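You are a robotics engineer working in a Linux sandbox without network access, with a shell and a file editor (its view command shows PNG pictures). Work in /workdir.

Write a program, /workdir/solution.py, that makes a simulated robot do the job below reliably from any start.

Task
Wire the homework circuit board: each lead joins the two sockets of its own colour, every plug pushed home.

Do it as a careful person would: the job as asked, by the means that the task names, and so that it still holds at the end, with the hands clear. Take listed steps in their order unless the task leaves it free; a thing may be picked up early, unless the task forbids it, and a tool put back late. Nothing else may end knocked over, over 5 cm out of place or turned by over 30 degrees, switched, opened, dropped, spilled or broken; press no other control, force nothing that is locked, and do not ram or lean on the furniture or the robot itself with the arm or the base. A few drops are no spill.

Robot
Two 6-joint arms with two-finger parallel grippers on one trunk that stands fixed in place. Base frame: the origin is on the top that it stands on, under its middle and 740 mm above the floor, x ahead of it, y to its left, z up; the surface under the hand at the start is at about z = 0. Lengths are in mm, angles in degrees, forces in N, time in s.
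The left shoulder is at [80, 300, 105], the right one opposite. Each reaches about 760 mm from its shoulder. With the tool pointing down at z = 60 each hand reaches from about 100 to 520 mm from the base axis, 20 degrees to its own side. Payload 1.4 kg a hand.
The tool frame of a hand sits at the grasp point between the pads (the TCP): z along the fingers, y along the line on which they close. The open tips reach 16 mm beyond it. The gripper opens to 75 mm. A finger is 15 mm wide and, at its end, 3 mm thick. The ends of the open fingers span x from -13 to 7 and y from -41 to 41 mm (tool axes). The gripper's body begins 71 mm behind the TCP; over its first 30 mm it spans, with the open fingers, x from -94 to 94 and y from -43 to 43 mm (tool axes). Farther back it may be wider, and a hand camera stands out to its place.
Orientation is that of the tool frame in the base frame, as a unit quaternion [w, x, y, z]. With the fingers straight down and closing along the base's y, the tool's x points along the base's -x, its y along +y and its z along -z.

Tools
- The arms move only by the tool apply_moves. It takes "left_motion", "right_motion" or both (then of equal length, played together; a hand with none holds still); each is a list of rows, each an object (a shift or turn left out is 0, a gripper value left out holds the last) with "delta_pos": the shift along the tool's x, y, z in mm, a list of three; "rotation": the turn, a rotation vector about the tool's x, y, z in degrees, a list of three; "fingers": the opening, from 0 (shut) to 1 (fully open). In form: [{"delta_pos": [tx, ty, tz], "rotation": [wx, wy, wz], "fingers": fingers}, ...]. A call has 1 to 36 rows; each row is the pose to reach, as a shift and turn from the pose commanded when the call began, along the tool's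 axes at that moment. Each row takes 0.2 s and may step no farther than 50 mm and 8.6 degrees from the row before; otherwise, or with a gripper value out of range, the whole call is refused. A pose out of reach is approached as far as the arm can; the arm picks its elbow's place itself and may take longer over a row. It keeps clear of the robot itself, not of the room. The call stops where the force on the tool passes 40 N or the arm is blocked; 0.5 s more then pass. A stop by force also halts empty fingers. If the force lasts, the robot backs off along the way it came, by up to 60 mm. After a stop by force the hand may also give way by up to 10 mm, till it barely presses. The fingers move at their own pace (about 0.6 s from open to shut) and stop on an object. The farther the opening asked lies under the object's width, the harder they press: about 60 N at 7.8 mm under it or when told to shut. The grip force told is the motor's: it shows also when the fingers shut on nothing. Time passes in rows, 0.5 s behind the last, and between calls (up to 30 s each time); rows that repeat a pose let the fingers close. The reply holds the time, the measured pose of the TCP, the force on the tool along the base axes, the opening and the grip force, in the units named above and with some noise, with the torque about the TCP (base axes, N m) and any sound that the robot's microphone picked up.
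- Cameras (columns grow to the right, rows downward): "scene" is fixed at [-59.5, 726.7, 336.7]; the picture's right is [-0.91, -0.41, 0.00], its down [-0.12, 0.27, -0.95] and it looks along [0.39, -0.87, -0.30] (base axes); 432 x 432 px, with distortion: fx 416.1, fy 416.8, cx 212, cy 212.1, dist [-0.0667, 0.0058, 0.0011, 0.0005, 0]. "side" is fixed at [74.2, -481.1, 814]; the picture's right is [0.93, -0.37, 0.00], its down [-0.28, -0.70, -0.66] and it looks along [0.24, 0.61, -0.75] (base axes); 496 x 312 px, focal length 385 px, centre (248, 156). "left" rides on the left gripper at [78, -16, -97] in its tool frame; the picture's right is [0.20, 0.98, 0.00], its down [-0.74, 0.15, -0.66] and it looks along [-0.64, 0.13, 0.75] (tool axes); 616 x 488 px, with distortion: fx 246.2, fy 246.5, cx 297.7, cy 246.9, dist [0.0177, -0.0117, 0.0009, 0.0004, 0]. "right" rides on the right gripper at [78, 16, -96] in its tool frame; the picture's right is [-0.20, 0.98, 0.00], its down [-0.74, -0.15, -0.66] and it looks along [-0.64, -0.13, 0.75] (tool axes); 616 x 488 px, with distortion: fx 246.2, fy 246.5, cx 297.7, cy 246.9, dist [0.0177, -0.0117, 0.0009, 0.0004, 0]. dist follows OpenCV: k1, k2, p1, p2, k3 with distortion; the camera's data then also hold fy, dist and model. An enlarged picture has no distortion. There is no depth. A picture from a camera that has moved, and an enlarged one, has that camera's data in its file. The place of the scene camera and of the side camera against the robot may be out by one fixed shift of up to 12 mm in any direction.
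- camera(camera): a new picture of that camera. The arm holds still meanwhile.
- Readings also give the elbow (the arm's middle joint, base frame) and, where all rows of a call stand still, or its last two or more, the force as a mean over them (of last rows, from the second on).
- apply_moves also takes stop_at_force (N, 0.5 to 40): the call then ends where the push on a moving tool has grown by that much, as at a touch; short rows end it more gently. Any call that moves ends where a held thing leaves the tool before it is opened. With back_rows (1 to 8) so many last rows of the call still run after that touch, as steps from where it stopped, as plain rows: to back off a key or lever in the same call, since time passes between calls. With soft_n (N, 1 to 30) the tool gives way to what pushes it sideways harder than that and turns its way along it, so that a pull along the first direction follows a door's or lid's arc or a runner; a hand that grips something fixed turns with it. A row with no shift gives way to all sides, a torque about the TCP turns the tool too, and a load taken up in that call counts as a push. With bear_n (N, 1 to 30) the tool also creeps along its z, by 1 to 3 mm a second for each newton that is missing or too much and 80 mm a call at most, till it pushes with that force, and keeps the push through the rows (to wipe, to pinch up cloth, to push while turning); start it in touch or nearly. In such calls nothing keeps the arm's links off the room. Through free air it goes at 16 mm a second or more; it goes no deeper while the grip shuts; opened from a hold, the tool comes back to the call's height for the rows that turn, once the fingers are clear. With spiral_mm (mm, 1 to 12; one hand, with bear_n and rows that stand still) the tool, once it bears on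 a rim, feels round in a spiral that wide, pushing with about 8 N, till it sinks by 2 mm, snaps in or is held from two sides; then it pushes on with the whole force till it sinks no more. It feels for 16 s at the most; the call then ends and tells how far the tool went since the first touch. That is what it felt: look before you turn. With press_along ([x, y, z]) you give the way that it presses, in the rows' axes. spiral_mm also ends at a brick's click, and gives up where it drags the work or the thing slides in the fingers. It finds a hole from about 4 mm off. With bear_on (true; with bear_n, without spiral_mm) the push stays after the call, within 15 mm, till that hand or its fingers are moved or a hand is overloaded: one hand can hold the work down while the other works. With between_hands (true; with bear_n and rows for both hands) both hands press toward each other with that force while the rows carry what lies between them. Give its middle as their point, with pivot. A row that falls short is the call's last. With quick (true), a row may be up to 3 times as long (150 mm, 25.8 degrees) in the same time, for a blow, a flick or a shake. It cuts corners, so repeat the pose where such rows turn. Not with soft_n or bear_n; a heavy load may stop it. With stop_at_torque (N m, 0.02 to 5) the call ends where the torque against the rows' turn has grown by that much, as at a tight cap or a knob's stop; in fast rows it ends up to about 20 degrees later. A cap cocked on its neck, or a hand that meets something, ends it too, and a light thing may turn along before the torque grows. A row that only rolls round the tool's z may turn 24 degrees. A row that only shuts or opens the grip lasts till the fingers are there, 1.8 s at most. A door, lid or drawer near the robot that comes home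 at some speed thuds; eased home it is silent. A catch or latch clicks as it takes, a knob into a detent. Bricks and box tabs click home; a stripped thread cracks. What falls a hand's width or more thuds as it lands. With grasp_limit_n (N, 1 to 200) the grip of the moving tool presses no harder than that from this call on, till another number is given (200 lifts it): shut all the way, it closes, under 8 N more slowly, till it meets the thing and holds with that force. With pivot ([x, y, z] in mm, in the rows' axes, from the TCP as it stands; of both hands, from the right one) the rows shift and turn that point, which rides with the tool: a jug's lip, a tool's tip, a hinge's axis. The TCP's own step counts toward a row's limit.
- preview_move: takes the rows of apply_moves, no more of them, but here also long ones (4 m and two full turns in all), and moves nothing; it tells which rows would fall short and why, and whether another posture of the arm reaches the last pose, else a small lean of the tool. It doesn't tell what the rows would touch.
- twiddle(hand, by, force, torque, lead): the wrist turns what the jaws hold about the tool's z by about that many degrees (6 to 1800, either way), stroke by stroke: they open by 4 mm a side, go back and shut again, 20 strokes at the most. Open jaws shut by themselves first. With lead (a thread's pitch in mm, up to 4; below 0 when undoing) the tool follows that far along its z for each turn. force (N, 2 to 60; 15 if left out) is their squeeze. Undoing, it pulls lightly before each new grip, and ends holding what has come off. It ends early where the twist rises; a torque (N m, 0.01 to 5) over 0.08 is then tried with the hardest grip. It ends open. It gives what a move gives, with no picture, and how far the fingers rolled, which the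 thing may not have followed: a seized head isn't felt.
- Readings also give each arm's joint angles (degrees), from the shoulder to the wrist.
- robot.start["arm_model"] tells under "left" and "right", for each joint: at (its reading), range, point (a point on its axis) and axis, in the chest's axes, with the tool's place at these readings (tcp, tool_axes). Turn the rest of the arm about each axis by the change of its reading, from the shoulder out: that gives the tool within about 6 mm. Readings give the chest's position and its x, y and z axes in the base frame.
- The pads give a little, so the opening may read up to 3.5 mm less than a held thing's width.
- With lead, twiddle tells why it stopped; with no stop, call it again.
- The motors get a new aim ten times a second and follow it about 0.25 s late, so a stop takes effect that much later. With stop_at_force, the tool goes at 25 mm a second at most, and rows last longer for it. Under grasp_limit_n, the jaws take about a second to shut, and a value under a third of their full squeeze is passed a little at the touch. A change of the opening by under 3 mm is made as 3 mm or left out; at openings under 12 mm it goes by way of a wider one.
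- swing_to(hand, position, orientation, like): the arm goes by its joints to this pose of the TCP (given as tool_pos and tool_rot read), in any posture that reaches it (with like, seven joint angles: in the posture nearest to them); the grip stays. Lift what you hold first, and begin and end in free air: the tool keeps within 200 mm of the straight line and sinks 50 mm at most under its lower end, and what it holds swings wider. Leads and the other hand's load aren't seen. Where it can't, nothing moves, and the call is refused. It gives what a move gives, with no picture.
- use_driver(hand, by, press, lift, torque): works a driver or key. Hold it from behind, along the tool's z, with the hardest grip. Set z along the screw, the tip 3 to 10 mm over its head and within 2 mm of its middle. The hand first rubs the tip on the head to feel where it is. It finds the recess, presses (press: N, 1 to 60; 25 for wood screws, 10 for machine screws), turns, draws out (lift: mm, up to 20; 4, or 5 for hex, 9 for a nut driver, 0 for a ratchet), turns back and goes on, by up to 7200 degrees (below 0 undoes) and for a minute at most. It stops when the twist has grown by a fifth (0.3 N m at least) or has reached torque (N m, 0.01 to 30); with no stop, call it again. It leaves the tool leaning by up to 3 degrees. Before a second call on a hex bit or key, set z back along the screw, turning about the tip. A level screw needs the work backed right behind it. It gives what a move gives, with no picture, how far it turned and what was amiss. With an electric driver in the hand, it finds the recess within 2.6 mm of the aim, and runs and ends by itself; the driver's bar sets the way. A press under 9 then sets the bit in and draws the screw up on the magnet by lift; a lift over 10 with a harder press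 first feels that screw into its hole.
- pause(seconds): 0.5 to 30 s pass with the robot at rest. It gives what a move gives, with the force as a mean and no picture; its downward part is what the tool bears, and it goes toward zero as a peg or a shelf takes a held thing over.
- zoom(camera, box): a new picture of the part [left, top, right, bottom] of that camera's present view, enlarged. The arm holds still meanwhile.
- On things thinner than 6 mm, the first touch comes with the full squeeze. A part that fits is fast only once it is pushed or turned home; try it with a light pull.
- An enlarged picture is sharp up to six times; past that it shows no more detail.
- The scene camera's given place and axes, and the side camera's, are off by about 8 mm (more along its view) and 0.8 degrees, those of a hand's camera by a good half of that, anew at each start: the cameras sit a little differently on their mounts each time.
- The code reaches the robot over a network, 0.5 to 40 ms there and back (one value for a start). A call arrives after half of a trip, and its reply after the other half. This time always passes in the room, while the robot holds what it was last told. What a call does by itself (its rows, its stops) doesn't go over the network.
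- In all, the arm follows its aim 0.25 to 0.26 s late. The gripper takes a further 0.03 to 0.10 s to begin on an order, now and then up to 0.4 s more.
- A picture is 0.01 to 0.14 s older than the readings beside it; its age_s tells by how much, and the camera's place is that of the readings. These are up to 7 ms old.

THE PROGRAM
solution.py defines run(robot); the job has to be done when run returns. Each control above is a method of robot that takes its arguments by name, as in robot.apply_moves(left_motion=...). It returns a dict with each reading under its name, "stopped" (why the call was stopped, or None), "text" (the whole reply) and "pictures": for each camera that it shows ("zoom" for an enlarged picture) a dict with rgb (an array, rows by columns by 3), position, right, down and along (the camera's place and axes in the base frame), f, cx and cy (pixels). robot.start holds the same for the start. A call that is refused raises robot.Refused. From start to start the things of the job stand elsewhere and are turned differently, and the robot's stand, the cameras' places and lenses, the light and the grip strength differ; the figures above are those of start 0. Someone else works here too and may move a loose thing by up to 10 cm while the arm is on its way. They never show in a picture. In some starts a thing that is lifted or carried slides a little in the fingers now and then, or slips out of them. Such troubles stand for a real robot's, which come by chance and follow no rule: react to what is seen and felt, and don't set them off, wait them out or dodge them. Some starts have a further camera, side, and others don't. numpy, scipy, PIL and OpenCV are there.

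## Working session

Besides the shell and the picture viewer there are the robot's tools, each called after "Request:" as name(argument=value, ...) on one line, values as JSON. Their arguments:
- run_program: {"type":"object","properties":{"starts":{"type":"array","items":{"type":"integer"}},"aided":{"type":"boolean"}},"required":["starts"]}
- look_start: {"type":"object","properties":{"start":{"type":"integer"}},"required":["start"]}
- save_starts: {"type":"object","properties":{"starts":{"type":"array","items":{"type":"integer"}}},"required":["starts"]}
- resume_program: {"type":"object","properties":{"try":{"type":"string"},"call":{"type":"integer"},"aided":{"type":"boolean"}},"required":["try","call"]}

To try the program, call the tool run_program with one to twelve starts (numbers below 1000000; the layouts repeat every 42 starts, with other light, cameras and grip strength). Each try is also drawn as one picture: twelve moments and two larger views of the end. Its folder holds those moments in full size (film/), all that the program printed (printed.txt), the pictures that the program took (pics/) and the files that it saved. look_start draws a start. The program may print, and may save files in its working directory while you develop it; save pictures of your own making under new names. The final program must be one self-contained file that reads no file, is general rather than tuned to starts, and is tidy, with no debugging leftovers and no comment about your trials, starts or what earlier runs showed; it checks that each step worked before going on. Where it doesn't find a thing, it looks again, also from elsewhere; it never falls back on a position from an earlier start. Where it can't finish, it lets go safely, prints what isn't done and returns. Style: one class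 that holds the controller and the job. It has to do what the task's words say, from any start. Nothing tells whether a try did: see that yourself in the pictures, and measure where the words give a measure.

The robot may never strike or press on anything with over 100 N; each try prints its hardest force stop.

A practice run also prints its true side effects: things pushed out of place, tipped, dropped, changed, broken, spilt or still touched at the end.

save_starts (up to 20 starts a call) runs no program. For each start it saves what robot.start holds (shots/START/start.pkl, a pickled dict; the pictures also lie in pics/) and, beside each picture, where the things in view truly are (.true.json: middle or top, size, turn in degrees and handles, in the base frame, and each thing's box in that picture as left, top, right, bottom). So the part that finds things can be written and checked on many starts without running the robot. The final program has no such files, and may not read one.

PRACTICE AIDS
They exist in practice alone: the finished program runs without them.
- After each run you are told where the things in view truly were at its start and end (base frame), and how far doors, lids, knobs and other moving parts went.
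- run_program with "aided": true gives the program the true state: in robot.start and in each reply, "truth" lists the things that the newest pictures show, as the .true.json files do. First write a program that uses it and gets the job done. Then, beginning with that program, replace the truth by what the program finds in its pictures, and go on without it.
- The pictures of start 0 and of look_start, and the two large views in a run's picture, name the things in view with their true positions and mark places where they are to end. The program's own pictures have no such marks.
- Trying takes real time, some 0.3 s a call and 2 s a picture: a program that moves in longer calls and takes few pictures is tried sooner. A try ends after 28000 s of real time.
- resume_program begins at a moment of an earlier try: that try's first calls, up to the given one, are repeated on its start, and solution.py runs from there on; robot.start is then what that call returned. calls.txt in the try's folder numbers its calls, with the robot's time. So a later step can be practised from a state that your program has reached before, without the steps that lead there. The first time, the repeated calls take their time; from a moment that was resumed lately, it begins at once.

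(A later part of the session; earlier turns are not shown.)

```bash
cd /workdir; ls; ls src tools runs; cat tools/build.sh; cat src/00_head.py src/10_geom.py src/20_motion.py
```

```text
__pycache__
job.py
pics
runs
shots
solution.py
src
start0
tools
viz
runs:
003_start0
004_start0
005_start0
006_start0
007_start0
007_start1
007_start2
007_start3
008_start0
008_start1
008_start2
008_start3
009_start1
009_start12
009_start17
009_start27
009_start5
009_start6
010_start0
011_start0
011_start3

src:
00_head.py
10_geom.py
20_motion.py
30_camera.py
40_panel.py
50_plugs.py

tools:
__pycache__
blackstat.py
board.py
build.sh
cam.py
dev.py
exp010.py
fingerfit.py
fitdata.py
kin.py
mont.py
offline.py
summ.py
testplugs.py
#!/bin/bash
cd /workdir; cat src/[0-9]*.py > job.py
"""Wires the homework circuit board: every banana plug goes into a socket of its own colour.

The program calibrates both arms against the printed panel, finds the plugs with the hand
cameras, lays awkward ones down afresh, and pushes each one home under visual guidance.

Frames: all planning is done in the true base frame (mm, degrees). The panel frame has its
origin in the middle of the socket row, x into the board, y to the left and z up. A plug is
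described by the middle of its barrel and the unit vector toward its pin.
"""
from types import SimpleNamespace

import cv2
import numpy as np
from scipy.spatial.transform import Rotation


class BoardWirer:
    """The controller of both arms and the wiring job."""

    HANDS = ("left", "right")
    JOINTS = [0, 1, 3, 4, 5, 6]          # the six real joints among the seven that are read
    UP = np.array([0.0, 0.0, 1.0])

    # The panel, from left to right.
    SOCKET_COLOURS = ("yellow", "blue", "red", "black", "red", "yellow", "blue", "black")
    PITCH, DISC_RADIUS, SOCKET_HEIGHT = 41.0, 12.1, 44.0
    FRAME_LINES = (32.2, -37.9)
    SOCKETS = np.outer(3.5 - np.arange(8), [0.0, PITCH, 0.0])
    PAINT = {"yellow": (190, 150, 25), "blue": (50, 90, 165), "red": (170, 35, 35),
             "black": (50, 48, 45), "panel": (175, 172, 160)}

    # A plug along its axis, from the middle of the barrel.
    RADIUS, FRONT, REAR, TIP, BOOT_END = 6.0, 14.0, -14.0, 30.0, -22.0
    CORD_LENGTH = 400.0
    CELL = 1.5                           # of the map of the table

    # The hand, in tool axes.
    FINGER_OUTLINE = np.array([(-29.2, 0, -14), (-6.5, 0, 16), (6, 0, 16), (6, 2.3, 16), (6, 7.2, -10.5), (6, 11.9, -22)])
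    FULL_OPENING = 75.0

    # Layout of the calibration state: one block for each hand, then the panel's x, y, z, yaw.
    BLOCK = 18
    SPREAD = [2.5] * 6 + [4.0, 4.0, 8.0] + [0.5] * 3 + [0.5] * 3 + [3.0, 3.0, 1.5]
    MID_POSTURE = np.array([0.0, 10.0, 100.0, 55.0, 90.0, 0.0])

    class Trouble(Exception):
        """A step did not work out."""

    def __init__(self, robot):
        self.robot = robot
        self.reading = robot.start
        self.chains = {hand: self.build_chain(hand) for hand in self.HANDS}
        self.mounts = {hand: self.read_mount(hand) for hand in self.HANDS}
        self.state = np.r_[np.zeros(2 * self.BLOCK), 400.0, 100.0, self.SOCKET_HEIGHT, 0.0]
        self.cov = np.diag(np.r_[self.SPREAD, self.SPREAD, 200.0, 200.0, 1.0, 30.0] ** 2)
        self.outline = self.panel_outline()
        self.hull = self.hand_hull()
        self.table_grid = np.stack(np.meshgrid(np.arange(40, 600, self.CELL), np.arange(-345, 470, self.CELL), 0.0,
                                               indexing="ij"), -1)[:, :, 0]
        self.board_known = False
        self.seated = set()
        self.plugs = []

    # ------------------------------------------------------------------ geometry

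    @staticmethod
    def turn(vector):
        """Rotation matrices from rotation vectors in degrees."""
        return Rotation.from_rotvec(np.radians(vector)).as_matrix()

    @staticmethod
    def turn_vector(matrix):
        return np.degrees(Rotation.from_matrix(matrix).as_rotvec())

    @staticmethod
    def unit(vector):
        return vector / (np.linalg.norm(vector, axis=-1, keepdims=True) + 1e-12)

    @staticmethod
    def bearing(vector):
        return np.degrees(np.arctan2(vector[..., 1], vector[..., 0]))

    @staticmethod
    def towards(bearing):
        angle = np.radians(bearing)
        return np.stack([np.cos(angle), np.sin(angle), 0 * angle], -1)

    @staticmethod
    def wrap(angle):
        return (angle + 180.0) % 360.0 - 180.0

    @classmethod
    def attitude(cls, heading, tilt):
        """Tool axes with the camera looking along the heading and the fingers leaning that way."""
        return cls.turn([0, 0, heading]) @ cls.turn([0, -tilt, 0]) @ np.diag([-1.0, 1.0, -1.0])

    @classmethod
    def align(cls, start, goal):
        """The least rotation that takes one unit vector to another."""
        normal = np.cross(start, goal)
        return cls.turn(cls.unit(normal) * np.degrees(np.arctan2(np.linalg.norm(normal), start @ goal)))

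    @staticmethod
    def jacobian(function, at, step=1e-3):
        value = function(at)
        return value, np.stack([(function(at + step * e) - value) / step for e in np.eye(len(at))], -1)

    # ------------------------------------------------------------------ arm model

    def build_chain(self, hand):
        model = self.robot.start["arm_model"][hand]
        chest = np.array(self.robot.start["chest position"])
        axes = self.unit(np.array(model["axis"])[self.JOINTS])
        skews = np.array([np.cross(np.eye(3), axis) for axis in axes])
        return SimpleNamespace(
            at=np.array(model["at"])[self.JOINTS], limits=np.array(model["range"])[self.JOINTS],
            points=np.array(model["point"])[self.JOINTS] + chest, axes=axes, skews=skews,
            squares=skews @ skews, tcp=np.array(model["tcp"]) + chest,
            tool=Rotation.from_matrix(np.array(model["tool_axes"]).T).as_matrix())

    def forward(self, hand, joints, links=False):
        """Tool poses for joint angles of shape (..., 6); with links, also the joints' places and axes."""
        chain = self.chains[hand]
        angles = np.radians(joints - chain.at)[..., None, None]
        turns = np.eye(3) + np.sin(angles) * chain.skews + (1 - np.cos(angles)) * chain.squares
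        rot, shift, places, axes = np.eye(3), np.zeros(np.shape(joints)[:-1] + (3,)), [], []
        for i, point in enumerate(chain.points):
            places.append(rot @ point + shift)
            rot = rot @ turns[..., i, :, :]
            shift = places[-1] - rot @ point
            axes.append(rot @ chain.axes[i])
        pose = rot @ chain.tcp + shift, rot @ chain.tool
        return pose + (np.stack(places, -2), np.stack(axes, -2)) if links else pose

    def inverse(self, hand, pos, rot, guess=None):
        """Joint angles for tool poses, whatever the limits, and how far they miss the poses."""
        chain = self.chains[hand]
        pos, rot = np.asarray(pos, float), np.asarray(rot, float)
        if guess is None:
            swing = self.bearing(pos + rot @ [-44.0, 0.0, -166.0] - chain.points[0])
            heading = self.bearing(rot[..., 1]) - 90.0
            guess = self.MID_POSTURE + np.zeros(pos.shape[:-1] + (6,))
            guess[..., 0] = swing * np.sign(chain.axes[0, 2])
            guess[..., 5] = self.wrap(heading - swing) * np.sign(chain.axes[5, 2])
        joints = np.array(guess, float)
        for _ in range(25):
            now, axes_now, places, axes = self.forward(hand, joints, links=True)
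            twist = Rotation.from_matrix(rot @ np.swapaxes(axes_now, -1, -2)).as_rotvec()
            error = np.concatenate([pos - now, 200 * twist], -1)
            miss = np.linalg.norm(error, axis=-1)
            if miss.max() < 0.005:
                break
            jac = np.concatenate([np.cross(axes, now[..., None, :] - places), 200 * axes], -1)
            step = np.linalg.solve(jac @ np.swapaxes(jac, -1, -2) + 30 * np.eye(6), jac @ error[..., None])
            step = np.degrees(step[..., 0])
            joints += step / np.maximum(1, np.abs(step).max(-1, keepdims=True) / 25)
            joints[..., 2] = np.maximum(joints[..., 2], 12.0)
        return joints, miss

    def errors(self, hand, state=None):
        """The calibrated errors of one arm and its camera."""
        block = (self.state if state is None else state)[self.HANDS.index(hand) * self.BLOCK:]
        return SimpleNamespace(offsets=block[:6], camera_shift=block[6:9], camera_turn=block[9:12],
                               sag=np.r_[0, block[12:15], 0, 0] / 50, base=block[15:18])

    def true_pose(self, hand, joints, state=None):
        """Where the tool truly is at these joint readings."""
        error = self.errors(hand, state)
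        pos, rot = self.forward(hand, joints + error.offsets + error.sag * (joints - self.MID_POSTURE))
        return pos + error.base, rot

    def solve(self, hand, pos, rot):
        """Joint readings that truly give these poses, and the least room left to a joint limit."""
        error, limits = self.errors(hand), self.chains[hand].limits
        true, miss = self.inverse(hand, pos - error.base, rot)
        joints = (true - error.offsets + error.sag * self.MID_POSTURE) / (1 + error.sag)
        room = np.minimum(joints - limits[:, 0], limits[:, 1] - joints)
        room[..., 2] -= 20.0    # an almost straight elbow is as bad as a limit
        return joints, np.where(miss < 0.5, room.min(-1), -90.0)

    def read_pose(self, hand):
        w, x, y, z = self.reading[hand + "_tool_rot"]
        return np.array(self.reading[hand + "_tool_pos"]), Rotation.from_quat([x, y, z, w]).as_matrix()

    def joints(self, hand):
        """The present joint readings, refined by the finer reading of the tool's pose."""
        rough = np.array(self.reading[hand + "_joint angles"])[self.JOINTS]
        return self.inverse(hand, *self.read_pose(hand), rough)[0]

    def pose(self, hand):
        return self.true_pose(hand, self.joints(hand))

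    def width(self, hand):
        return self.reading[hand + "_width"]

    def panel(self, state=None):
        """Origin and axes of the panel."""
        state = self.state if state is None else state
        return state[-4:-1], self.turn([0, 0, state[-1]])

    def socket(self, index):
        origin, axes = self.panel()
        return origin + axes @ self.SOCKETS[index]

    def other(self, hand):
        return self.HANDS[1 - self.HANDS.index(hand)]

    # ------------------------------------------------------------------ clearance

    @staticmethod
    def hand_hull():
        """Balls round the hand as rows of x, y, z, radius and the side of the finger that carries them."""
        finger = [(3, 1.5, 13, 2), (-3, 1.5, 13, 2), (2, 3, 2, 4), (-15, 3, 2, 4), (0, 5, -12, 6),
                  (-16, 5, -12, 6), (-29, 5, -12, 6), (-3, 9, -28, 9), (-24, 9, -28, 9), (-43, 9, -28, 9),
                  (-8, 13, -47, 14), (-36, 16, -47, 14), (-62, 22, -45, 12), (-82, 30, -55, 12)]
        balls = [(x, side * y, z, r, side) for x, y, z, r in finger for side in (-1, 1)]
        balls += [(x, y, -82, 19, 0) for x in (-12, -44, -76) for y in (-32, 0, 32)]
        balls += [(-44, 0, z, 34, 0) for z in (-120, -165, -205, -240)]
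        balls += [(10, 0, -125, 16, 0), (45, 0, -115, 20, 0), (84, -14, -103, 17, 0), (84, 14, -103, 17, 0)]
        return np.array(balls, float)

    def hull_points(self, pos, rot, opening):
        local = self.hull[:, :3] + np.outer(self.hull[:, 4], [0, opening / 2, 0])
        return np.asarray(pos)[..., None, :] + local @ np.swapaxes(rot, -1, -2)

    @staticmethod
    def box_distance(points, low, high):
        outside = np.maximum(np.asarray(low) - points, points - np.asarray(high))
        return np.linalg.norm(np.maximum(outside, 0), axis=-1) + np.minimum(outside.max(-1), 0)

    def foot_distance(self, points):
        """Distance from points to the pole in the robot's middle and to the feet of its arms."""
        gaps = [self.box_distance(points, (-45, -45, -50), (45, 45, 900))]
        for chain in self.chains.values():
            foot = chain.points[0] * (1, 1, 0)
            gaps.append(self.box_distance(points, foot - (60, 45, 50), foot + (45, 45, 150)))
        return np.min(gaps, axis=0)

    def obstacle_distance(self, points):
        """Distance from points to the board, the things on it, the plugs in it and the robot's feet."""
        gaps = [self.foot_distance(points)]
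        if self.board_known:
            origin, axes = self.panel()
            local = (points - origin) @ axes
            boxes = [((0, -170, -80), (100, 170, 37)), ((22, -150, 0), (80, 80, 62)), ((25, 98, 0), (75, 150, 81))]
            boxes += [(self.SOCKETS[i] + (-36, -6, -6), self.SOCKETS[i] + (0, 6, 6)) for i in self.seated]
            gaps += [self.box_distance(local, low, high) for low, high in boxes]
        return np.min(gaps, axis=0)

    def clearance(self, pos, rot, opening):
        """Room between the hand at these poses and the fixed obstacles."""
        return (self.obstacle_distance(self.hull_points(pos, rot, opening)) - self.hull[:, 3]).min(-1)

    def arm_balls(self, hand, joints):
        """Centres and radii of balls round a whole arm."""
        pos, rot, places, _ = self.forward(hand, joints, links=True)
        steps = np.linspace(0, 1, 6)[:, None]
        links = [places[..., i:i + 1, :] * (1 - steps) + places[..., i + 1:i + 2, :] * steps for i in (1, 2)]
        centres = np.concatenate([self.hull_points(pos, rot, 50.0)[..., ::3, :]] + links, -2)
        return centres, np.r_[self.hull[::3, 3] + 12, [45.0] * 12]

    def arm_gap(self, hand, joints):
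        """Room between one arm at these joint angles and the other arm where it stands."""
        mine, radii = self.arm_balls(hand, joints)
        theirs, their_radii = self.arm_balls(self.other(hand), self.joints(self.other(hand)))
        gaps = np.linalg.norm(mine[..., None, :] - theirs, axis=-1) - radii[:, None] - their_radii
        return gaps.min((-1, -2))

    # ------------------------------------------------------------------ motion

    def command(self, name, **arguments):
        """Calls a control that replies with readings, and keeps those."""
        try:
            self.reading = getattr(self.robot, name)(**arguments)
        except self.robot.Refused as refusal:
            raise self.Trouble(f"{name} was refused: {refusal}") from refusal
        return self.reading

    def sample_path(self, hand, route, stride):
        """Joint angles along a route, at most a stride (mm) and a lawful turn apart."""
        path = []
        for start, end in zip(route, route[1:]):
            fine = np.linspace(start, end, 21)
            pos, rot = self.forward(hand, fine)
            shift = np.linalg.norm(np.diff(pos, axis=0), axis=1).max() * 20
            turn = np.linalg.norm(self.turn_vector(rot[1:] @ np.swapaxes(rot[:-1], 1, 2)), axis=1).max() * 20
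            count = int(np.ceil(max(shift / stride, turn / min(7.5, stride / 3), 1)))
            path += list(np.linspace(start, end, count + 1)[1:]) + [end]
        return np.array(path[:-1])

    def follow(self, hand, route, stride=35.0, opening=None, **options):
        """Moves through joint-space waypoints, counted from where the arm is read to be."""
        last = self.joints(hand)
        path = self.sample_path(hand, [last] + list(route), stride)
        for first in range(0, len(path), 22):
            chunk = path[first:first + 22]
            origin, axes = self.forward(hand, last)
            pos, rot = self.forward(hand, chunk)
            rows = [{"delta_pos": shift.tolist(), "rotation": turn.tolist()}
                    for shift, turn in zip((pos - origin) @ axes, self.turn_vector(axes.T @ rot))]
            if opening is not None:
                rows[0]["fingers"] = opening / self.FULL_OPENING
            reply = self.command("apply_moves", **{hand + "_motion": rows}, **options)
            if reply["stopped"]:
                raise self.Trouble(f"the {hand} hand was stopped: {reply['stopped']}")
            last = chunk[-1]

    def move(self, hand, pos, rot, stride=15.0, opening=None):
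        """A short, direct move to a true pose."""
        joints, room = self.solve(hand, pos, rot)
        if room < -20:
            raise self.Trouble(f"the {hand} hand cannot reach {np.round(pos)}")
        limits = self.chains[hand].limits
        self.follow(hand, [np.clip(joints, limits[:, 0] + 0.5, limits[:, 1] - 0.5)], stride, opening)

    def shift(self, hand, by, stride=15.0, opening=None):
        pos, rot = self.pose(hand)
        self.move(hand, pos + by, rot, stride, opening)

    def raised(self, hand, joints, height, retreat):
        """A posture like this one, drawn back from the board and at least so high."""
        pos, rot = self.true_pose(hand, joints)
        pos = np.r_[pos[:2], max(pos[2], height)] - retreat * self.panel()[1][:, 0]
        limits = self.chains[hand].limits
        lifted, room = self.solve(hand, pos, rot)
        return joints if room < -60 else np.clip(lifted, limits[:, 0] + 2, limits[:, 1] - 2)

    def route_to(self, hand, goal, lowest):
        """Joint-space waypoints that reach a posture clear of everything, or None."""
        start, opening = self.joints(hand), self.width(hand)
        best, best_room = None, -np.inf
        for height in (lowest, 110.0, 150.0, 180.0):
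            for back_out, back_in in ((0, 0), (50, 0), (0, 50), (50, 50), (110, 110)):
                route = [self.raised(hand, start, height, back_out), self.raised(hand, goal, height, back_in), goal]
                path = np.vstack([start, self.sample_path(hand, [start] + route, 12.0)])
                pos, rot = self.true_pose(hand, path)
                above = (self.hull_points(pos, rot, opening)[..., 2] - self.hull[:, 3]).min(-1) - 12
                gaps = np.minimum(self.clearance(pos, rot, opening), self.arm_gap(hand, path) + 10)
                # Near its two ends the path need not be clearer than these ends are.
                ends = [np.linalg.norm(pos - pos[i], axis=1) + 2 * np.abs(path - path[i]).max(1) for i in (0, -1)]
                room = min((gap - np.minimum.reduce([np.full(len(path), wanted), gap[0] - 2 + 0.1 * ends[0],
                                                     gap[-1] - 2 + 0.1 * ends[1]])).min()
                           for gap, wanted in ((gaps, 22.0), (above, 14.0)))
                if room >= 0:
                    return route
                if room > best_room:
                    best, best_room = route, room
        return best if best_room > -10 else None

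    def travel(self, hand, pos, rot, lowest=60.0, stride=35.0, opening=None):
        """Goes to a true pose by way of free air."""
        goal, room = self.solve(hand, pos, rot)
        route = self.route_to(hand, goal, lowest) if room > 0 else None
        if route is None:
            raise self.Trouble(f"no free way for the {hand} hand to {np.round(pos)}")
        self.follow(hand, route, stride, opening)

    def set_jaws(self, hand, opening):
        self.command("apply_moves", **{hand + "_motion": [{"fingers": opening / self.FULL_OPENING}] * 2})

    def park(self, hand):
        """Takes a hand out to its own side."""
        side = 1 if hand == "left" else -1
        pos = np.array([270.0, side * 400.0, 190.0])
        if np.linalg.norm(self.pose(hand)[0] - pos) > 20:
            self.travel(hand, pos, self.attitude(side * 20, 20))
```

```bash
cd /workdir; cat src/30_camera.py src/40_panel.py
```

```text
    # ------------------------------------------------------------------ cameras

    @staticmethod
    def told_pose(picture):
        axes = np.array([picture["right"], picture["down"], picture["along"]]).T
        return np.array(picture["position"]), Rotation.from_matrix(axes).as_matrix()

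    def read_mount(self, hand):
        """The place and axes of a hand's camera in its tool frame, as the robot tells them."""
        pos, rot = self.read_pose(hand)
        place, axes = self.told_pose(self.robot.start["pictures"][hand])
        return (place - pos) @ rot, rot.T @ axes

    def snap(self, hand, box=None):
        """A picture of a hand's camera, or of a part of its view, with the posture it was taken in."""
        if box is None:
            data = self.robot.camera(camera=hand)["pictures"][hand]
        else:
            data = self.robot.zoom(camera=hand, box=[int(round(edge)) for edge in box])["pictures"]["zoom"]
        place, axes = self.told_pose(data)
        rot = axes @ self.mounts[hand][1].T
        pos = place - rot @ self.mounts[hand][0]
        view = SimpleNamespace(
            hand=hand, rgb=np.asarray(data["rgb"]), opening=self.width(hand),
            joints=self.inverse(hand, pos, rot, self.joints(hand))[0],
            lens=np.array([[data["f"], 0, data["cx"]], [0, data.get("fy", data["f"]), data["cy"]], [0, 0, 1.0]]),
            dist=np.array(data.get("dist", np.zeros(5)), float))
        view.log = np.log(view.rgb.astype(np.float32) + 8)
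        return self.place_view(view)

    def camera_in_tool(self, hand, state=None):
        error, (place, axes) = self.errors(hand, state), self.mounts[hand]
        return place + axes @ error.camera_shift, self.turn(error.camera_turn) @ axes

    def camera_pose(self, hand, joints, state=None):
        pos, rot = self.true_pose(hand, joints, state)
        place, axes = self.camera_in_tool(hand, state)
        return pos + rot @ place, rot @ axes

    def place_view(self, view):
        """Gives a view its true pose by the present calibration."""
        view.origin, view.axes = self.camera_pose(view.hand, view.joints)
        view.tool = self.true_pose(view.hand, view.joints)
        return view

    @staticmethod
    def pixels(view, points):
        """Pixels of points given in the camera's frame."""
        depth = np.maximum(points[..., 2], 1e-3)
        x, y = points[..., 0] / depth, points[..., 1] / depth
        k1, k2, p1, p2, k3 = view.dist
        r2 = np.minimum(x * x + y * y, 3.0)
        gain = 1 + r2 * (k1 + r2 * (k2 + r2 * k3))
        u = x * gain + 2 * p1 * x * y + p2 * (r2 + 2 * x * x)
        v = y * gain + 2 * p2 * x * y + p1 * (r2 + 2 * y * y)
        return np.stack([view.lens[0, 0] * u + view.lens[0, 2], view.lens[1, 1] * v + view.lens[1, 2]], -1)

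    def project(self, view, points):
        return self.pixels(view, (points - view.origin) @ view.axes)

    @staticmethod
    def inside(view, pixels, margin=1):
        height, width = view.rgb.shape[:2]
        return ((pixels > margin) & (pixels < (width - 1 - margin, height - 1 - margin))).all(-1)

    @staticmethod
    def sample(image, pixels):
        grid = np.clip(pixels.reshape(-1, pixels.shape[-2], 2), -9, 9000).astype(np.float32)
        values = cv2.remap(image, grid[..., 0], grid[..., 1], cv2.INTER_LINEAR, borderMode=cv2.BORDER_REPLICATE)
        return values.reshape(pixels.shape[:-1] + image.shape[2:])

    @staticmethod
    def tint(log):
        """Redness, blueness and lightness from the logarithms of the colour channels."""
        return np.stack([log[..., 0] - log[..., 1], log[..., 2] - log[..., 1], 0.7 * log.mean(-1)], -1)

    def paint_tint(self, name):
        return self.tint(np.log(np.array(self.PAINT[name], np.float32) + 8))

    # ------------------------------------------------------------------ the panel

    def panel_outline(self):
        """Points on the rims of the discs and on the frame lines, with what is expected across them."""
        points, normals, discs = [], [], []
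        for index, centre in enumerate(self.SOCKETS):
            for angle in np.arange(24) * np.pi / 12:
                normal = np.array([0, np.cos(angle), np.sin(angle)])
                points.append(centre + self.DISC_RADIUS * normal), normals.append(normal), discs.append(index)
            for across in np.linspace(-14, 14, 5):
                for height in self.FRAME_LINES:
                    points.append(centre + (0, across, height)), normals.append(self.UP), discs.append(-1)
        discs = np.array(discs)
        contrast = [self.paint_tint(name) - self.paint_tint("panel") for name in self.SOCKET_COLOURS]
        channels = [{"yellow": 2, "blue": 0}.get(name, 1) for name in self.SOCKET_COLOURS]
        return SimpleNamespace(points=np.array(points), normals=np.array(normals), discs=discs,
                               contrast=np.array(contrast + [self.UP])[discs], channel=np.array(channels + [1])[discs])

    def panel_guesses(self, view, distances, yaws):
        """The best places for the row of discs, by matching it on upright planes in front of the camera."""
        step = 4
        across, up = np.meshgrid(np.arange(-168.0, 169.0), np.arange(20.0, -21.0, -1))
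        row = np.zeros(across.shape + (3,), np.float32) + self.paint_tint("panel")
        for centre, name in zip(self.SOCKETS, self.SOCKET_COLOURS):
            row[np.hypot(across + centre[1], up) < self.DISC_RADIUS] = self.paint_tint(name)
        row = cv2.GaussianBlur(row, (0, 0), step / 2)[::step, ::step].copy()
        image = cv2.GaussianBlur(self.tint(view.log), (0, 0), 1)
        across, up = np.meshgrid(np.arange(-480, 481, step), np.arange(64, -65, -step))
        plane = np.stack([0 * across, -across, up], -1)
        guesses = []
        for yaw in yaws:
            axes = self.turn([0, 0, yaw])
            for distance in distances:
                points = np.r_[view.origin[:2], self.SOCKET_HEIGHT] + (plane + (distance, 0, 0)) @ axes.T
                scores = cv2.matchTemplate(self.sample(image, self.project(view, points)), row, cv2.TM_CCOEFF_NORMED)
                _, score, _, (column, line) = cv2.minMaxLoc(scores)
                guesses.append((score, points[line + row.shape[0] // 2, column + row.shape[1] // 2], axes))
        return [guess[1:] for guess in sorted(guesses, key=lambda guess: -guess[0])[:6]]

    def panel_edges(self, view, origin, axes, reach):
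        """Seeks each outline point within reach of its place; gives which were found, and their rays."""
        outline, gap = self.outline, 6
        offsets = np.arange(-reach - 2, reach + 2.01, 0.25)
        points = (outline.points[:, None] + offsets[:, None] * outline.normals[:, None]) @ axes.T + origin
        pixels = self.pixels(view, points)
        found = (self.inside(view, pixels) & (points[..., 2] > 20)).all(1)
        logs, rows = self.sample(view.log, pixels), np.arange(len(points))
        grey = logs[rows, :, outline.channel]
        inner, outer = self.tint(logs[:, :-2 * gap]), self.tint(logs[:, 2 * gap:])
        pale = (np.abs(outer[..., 0]) < 0.35) & (np.abs(outer[..., 1] + 0.1) < 0.45)
        size = np.linalg.norm(outline.contrast, axis=1, keepdims=True)
        along = ((inner - outer) * outline.contrast[:, None]).sum(-1) / size
        right_colour = (along > 0.8 * np.linalg.norm(inner - outer, axis=-1)) & (along > 0.25 * size)
        rise = np.exp(grey[:, gap + 2:2 - gap]) - np.exp(grey[:, gap - 2:-gap - 2])
        before, middle, after = grey[:, :-2 * gap], grey[:, gap:-gap], grey[:, 2 * gap:]
        dark_line = (np.minimum(before, after) - middle > 0.04) & (np.abs(before - after) < 0.25)
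        scores = pale * np.where(outline.discs[:, None] >= 0, right_colour * rise,
                                 dark_line * ((before + after) / 2 - middle))
        peak, best = scores.argmax(1), scores.max(1)
        weights = np.maximum(scores - 0.6 * best[:, None], 0) * (np.abs(np.arange(scores.shape[1]) - peak[:, None]) <= gap)
        offset = weights @ offsets[gap:-gap] / (weights.sum(1) + 1e-9)
        found &= (best > 0) & (peak > 0) & (peak < scores.shape[1] - 1)
        return found, (outline.points + offset[:, None] * outline.normals) @ axes.T + origin

    def fit_panel(self, view, origin, axes):
        """Fits the panel's pose in the camera's frame, from a guess in the base frame."""
        outline, pivot = self.outline, np.array([0.0, 0.0, 150.0])
        origin, axes = (origin - view.origin) @ view.axes, view.axes.T @ axes
        prior = np.diag(np.r_[[15.0] * 3, [3.0] * 3] ** -2)

        def moved(change):
            turn = self.turn(change[3:])
            return turn @ (origin - pivot) + pivot + change[:3], turn @ axes

        def misses(change, rays, chosen):
            centre, frame = moved(change)
            eye, rays, discs = -centre @ frame, rays[chosen] @ frame, outline.discs[chosen]
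            hits = eye - rays * eye[0] / rays[:, :1]
            return np.where(discs >= 0, np.linalg.norm(hits - self.SOCKETS[discs], axis=1) - self.DISC_RADIUS,
                            hits[:, 2] - outline.points[chosen, 2])

        change = np.zeros(6)
        for reach in (8.0, 5.0, 3.0, 1.5):
            found, rays = self.panel_edges(view, *moved(change), reach)
            chosen = found & ((outline.discs >= 0) | (reach <= 3))
            if chosen.sum() < 20:
                return None
            for step in range(5):
                miss, jac = self.jacobian(lambda c: misses(c, rays, chosen), change)
                weights = 4 / (1 + (miss / max(0.3, reach / (2 + step))) ** 2) ** 2
                information = jac.T @ (jac * weights[:, None])
                change -= np.linalg.solve(information + prior, jac.T @ (weights * miss) + prior @ change)
        good = np.flatnonzero(chosen)[np.abs(misses(change, rays, chosen)) < 0.6]
        rims = np.bincount(outline.discs[good] + 1, minlength=9)[1:]
        if (rims >= 10).sum() < 2 or len(good) < max(45, 0.6 * chosen.sum()):
            return None
        centre, frame = moved(change)
        return SimpleNamespace(origin=centre, axes=frame, pivot=pivot, support=len(good), rims=rims,
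                               cov=np.linalg.inv(information / 2 + prior))

    def search_panel(self, view):
        """Finds the panel anywhere in a view; three discs must be there, as two colours occur twice."""
        fits = [self.fit_panel(view, *guess)
                for guess in self.panel_guesses(view, 110 * 1.04 ** np.arange(40), range(-42, 43, 6))]
        fits = [fit for fit in fits if fit and (fit.rims >= 10).sum() >= 3]
        return max(fits, key=lambda fit: fit.support, default=None)

    # ------------------------------------------------------------------ calibration

    def absorb(self, mismatch, noise):
        """Updates the calibration and the panel's pose so that a mismatch goes toward zero."""
        state = self.state
        for _ in range(2):
            miss, jac = self.jacobian(mismatch, state)
            gain = self.cov @ jac.T @ np.linalg.inv(jac @ self.cov @ jac.T + noise)
            state = self.state - gain @ (miss + jac @ (self.state - state))
        self.state, self.cov = state, self.cov - gain @ jac @ self.cov

    def loosen_panel(self, shift, turn):
        """Allows for the board having moved on the table."""
        self.cov[[-4, -3, -1], [-4, -3, -1]] += np.array([shift, shift, turn]) ** 2

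    def see_panel(self, view, search=False):
        """Measures the panel in a view and learns from it. Gives the fit, or None if it is not seen."""
        fit = self.fit_panel(view, *self.panel()) if self.board_known else None
        if search and (fit is None or fit.support < 90):
            fit = max(filter(None, [fit, self.search_panel(view)]), key=lambda f: f.support, default=None)
        if fit is None:
            return None

        def mismatch(state):
            eye, eye_axes = self.camera_pose(view.hand, view.joints, state)
            origin, axes = self.panel(state)
            turn = eye_axes.T @ axes @ fit.axes.T
            shift = (origin - eye) @ eye_axes - fit.pivot - turn @ (fit.origin - fit.pivot)
            return np.r_[shift, self.turn_vector(turn)]

        noise = fit.cov + np.diag(np.r_[[0.8] * 3, [0.25] * 3] ** 2)
        miss, jac = self.jacobian(mismatch, self.state)
        if not self.board_known or miss @ np.linalg.solve(jac @ self.cov @ jac.T + noise, miss) > 30:
            seen = view.origin + view.axes @ fit.origin
            self.state[[-4, -3, -1]] = *seen[:2], self.bearing(view.axes @ fit.axes[:, 0])
            self.loosen_panel(50.0, 10.0)
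        self.absorb(mismatch, noise)
        self.board_known = True
        self.place_view(view)
        return fit

    def see_fingers(self, views):
        """Places the camera against the fingers, by the outline that stays the same in several views."""
        view = views[0]
        corners = self.FINGER_OUTLINE + (0, view.opening / 2, 0)
        pieces = [a + (b - a) * (np.arange(count)[:, None] + 0.5) / count
                  for a, b, count in zip(corners, corners[1:], (14, 6, 2, 12, 6))]
        ways = np.repeat(self.unit(np.diff(corners, axis=0)), [len(piece) for piece in pieces], axis=0)
        points = np.vstack(pieces + [piece * (1, -1, 1) for piece in pieces])
        ways = np.vstack([ways, ways * (-1, 1, -1)])
        greys = [cv2.GaussianBlur(seen.log.mean(-1), (0, 0), 0.7) for seen in views]
        slopes = np.median(np.gradient(greys, axis=(2, 1)), axis=1).transpose(1, 2, 0).astype(np.float32)

        def expected(state, shift=0.0):
            place, axes = self.camera_in_tool(view.hand, state)
            return self.pixels(view, (points + shift - place) @ axes)

        normals = self.unit(expected(self.state, 0.1 * ways) - expected(self.state))[:, ::-1] * (1, -1)
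        axes, steps = self.camera_in_tool(view.hand)[1], np.arange(-10, 10.1, 0.5)
        shifts = np.array([axes @ (x, y, z) for x in steps for y in steps for z in (-6, -3, 0, 3, 6)])
        trials = expected(self.state, shifts[:, None])
        pixels = trials[np.minimum((self.sample(slopes, trials) * normals).sum(-1), 0.08).sum(-1).argmax()]
        offsets = np.arange(-2.5, 2.51, 0.25)
        rise = (self.sample(slopes, pixels[:, None] + offsets[:, None] * normals[:, None]) * normals[:, None]).sum(-1)
        weights = np.maximum(rise - 0.6 * rise.max(1, keepdims=True), 0) + 1e-9
        edges = pixels + (weights @ offsets / weights.sum(1))[:, None] * normals
        clear = rise.max(1) > 0.03
        if clear.mean() < 0.7:
            return False
        self.absorb(lambda state: ((expected(state) - edges) * normals).sum(1)[clear], np.eye(clear.sum()) * 0.8 ** 2)
        return True

    def find_board(self, hand):
        """Looks for the board from one high place after another."""
        side = 1 if hand == "left" else -1
        for x, y, z, heading in ((250, 150, 215, -8), (210, 60, 200, 5), (230, 260, 215, -25), (190, 200, 190, 0)):
            pos = np.array([x, side * y, z], float)
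            self.travel(hand, pos, self.attitude(side * heading + (side < 0) * 12, 36), lowest=150.0)
            view = self.snap(hand)
            if self.see_panel(view, search=True):
                return view
        raise self.Trouble("the board is not to be seen")

    def calibrate(self, hand):
        """Views the panel in varied postures to learn the arm's joint offsets and the camera's place."""
        side = 1 if hand == "left" else -1
        views = [self.find_board(hand)]
        # Each stand: distance in front of the panel, place along it, height, heading and tilt.
        stands = [(130, -60, 130, 10, 15), (100, -40, 110, 35, 38), (150, 110, 120, -35, 8),
                  (90, 120, 110, -25, 42), (110, 40, 90, 0, 30), (160, 0, 150, 30, 25)]
        for ahead, along, height, heading, tilt in stands:
            origin, axes = self.panel()
            rot = self.attitude(self.state[-1] + side * heading, tilt)
            for nearer in range(0, 200, 25):
                pos = origin * (1, 1, 0) + axes @ (-ahead, side * (along + nearer), height)
                if self.solve(hand, pos, rot)[1] > 4 and self.clearance(pos, rot, self.FULL_OPENING) > 25:
                    self.travel(hand, pos, rot)
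                    views.append(self.snap(hand))
                    self.see_panel(views[-1], search=len(views) < 4)
                    break
        if len(views) < 3 or not self.see_fingers(views):
            raise self.Trouble(f"the {hand} camera does not show its fingers")
        return [self.place_view(view) for view in views]

    def leave_start(self, hand):
        """Rises clear of anything on the table, then draws back."""
        pos, rot = self.pose(hand)
        self.move(hand, np.r_[pos[:2], 142.0], rot @ self.turn([0, -3, 0]), opening=self.FULL_OPENING)
        self.move(hand, np.array([pos[0] - 40, pos[1], 185.0]), self.attitude(0, 12), stride=25.0)
```

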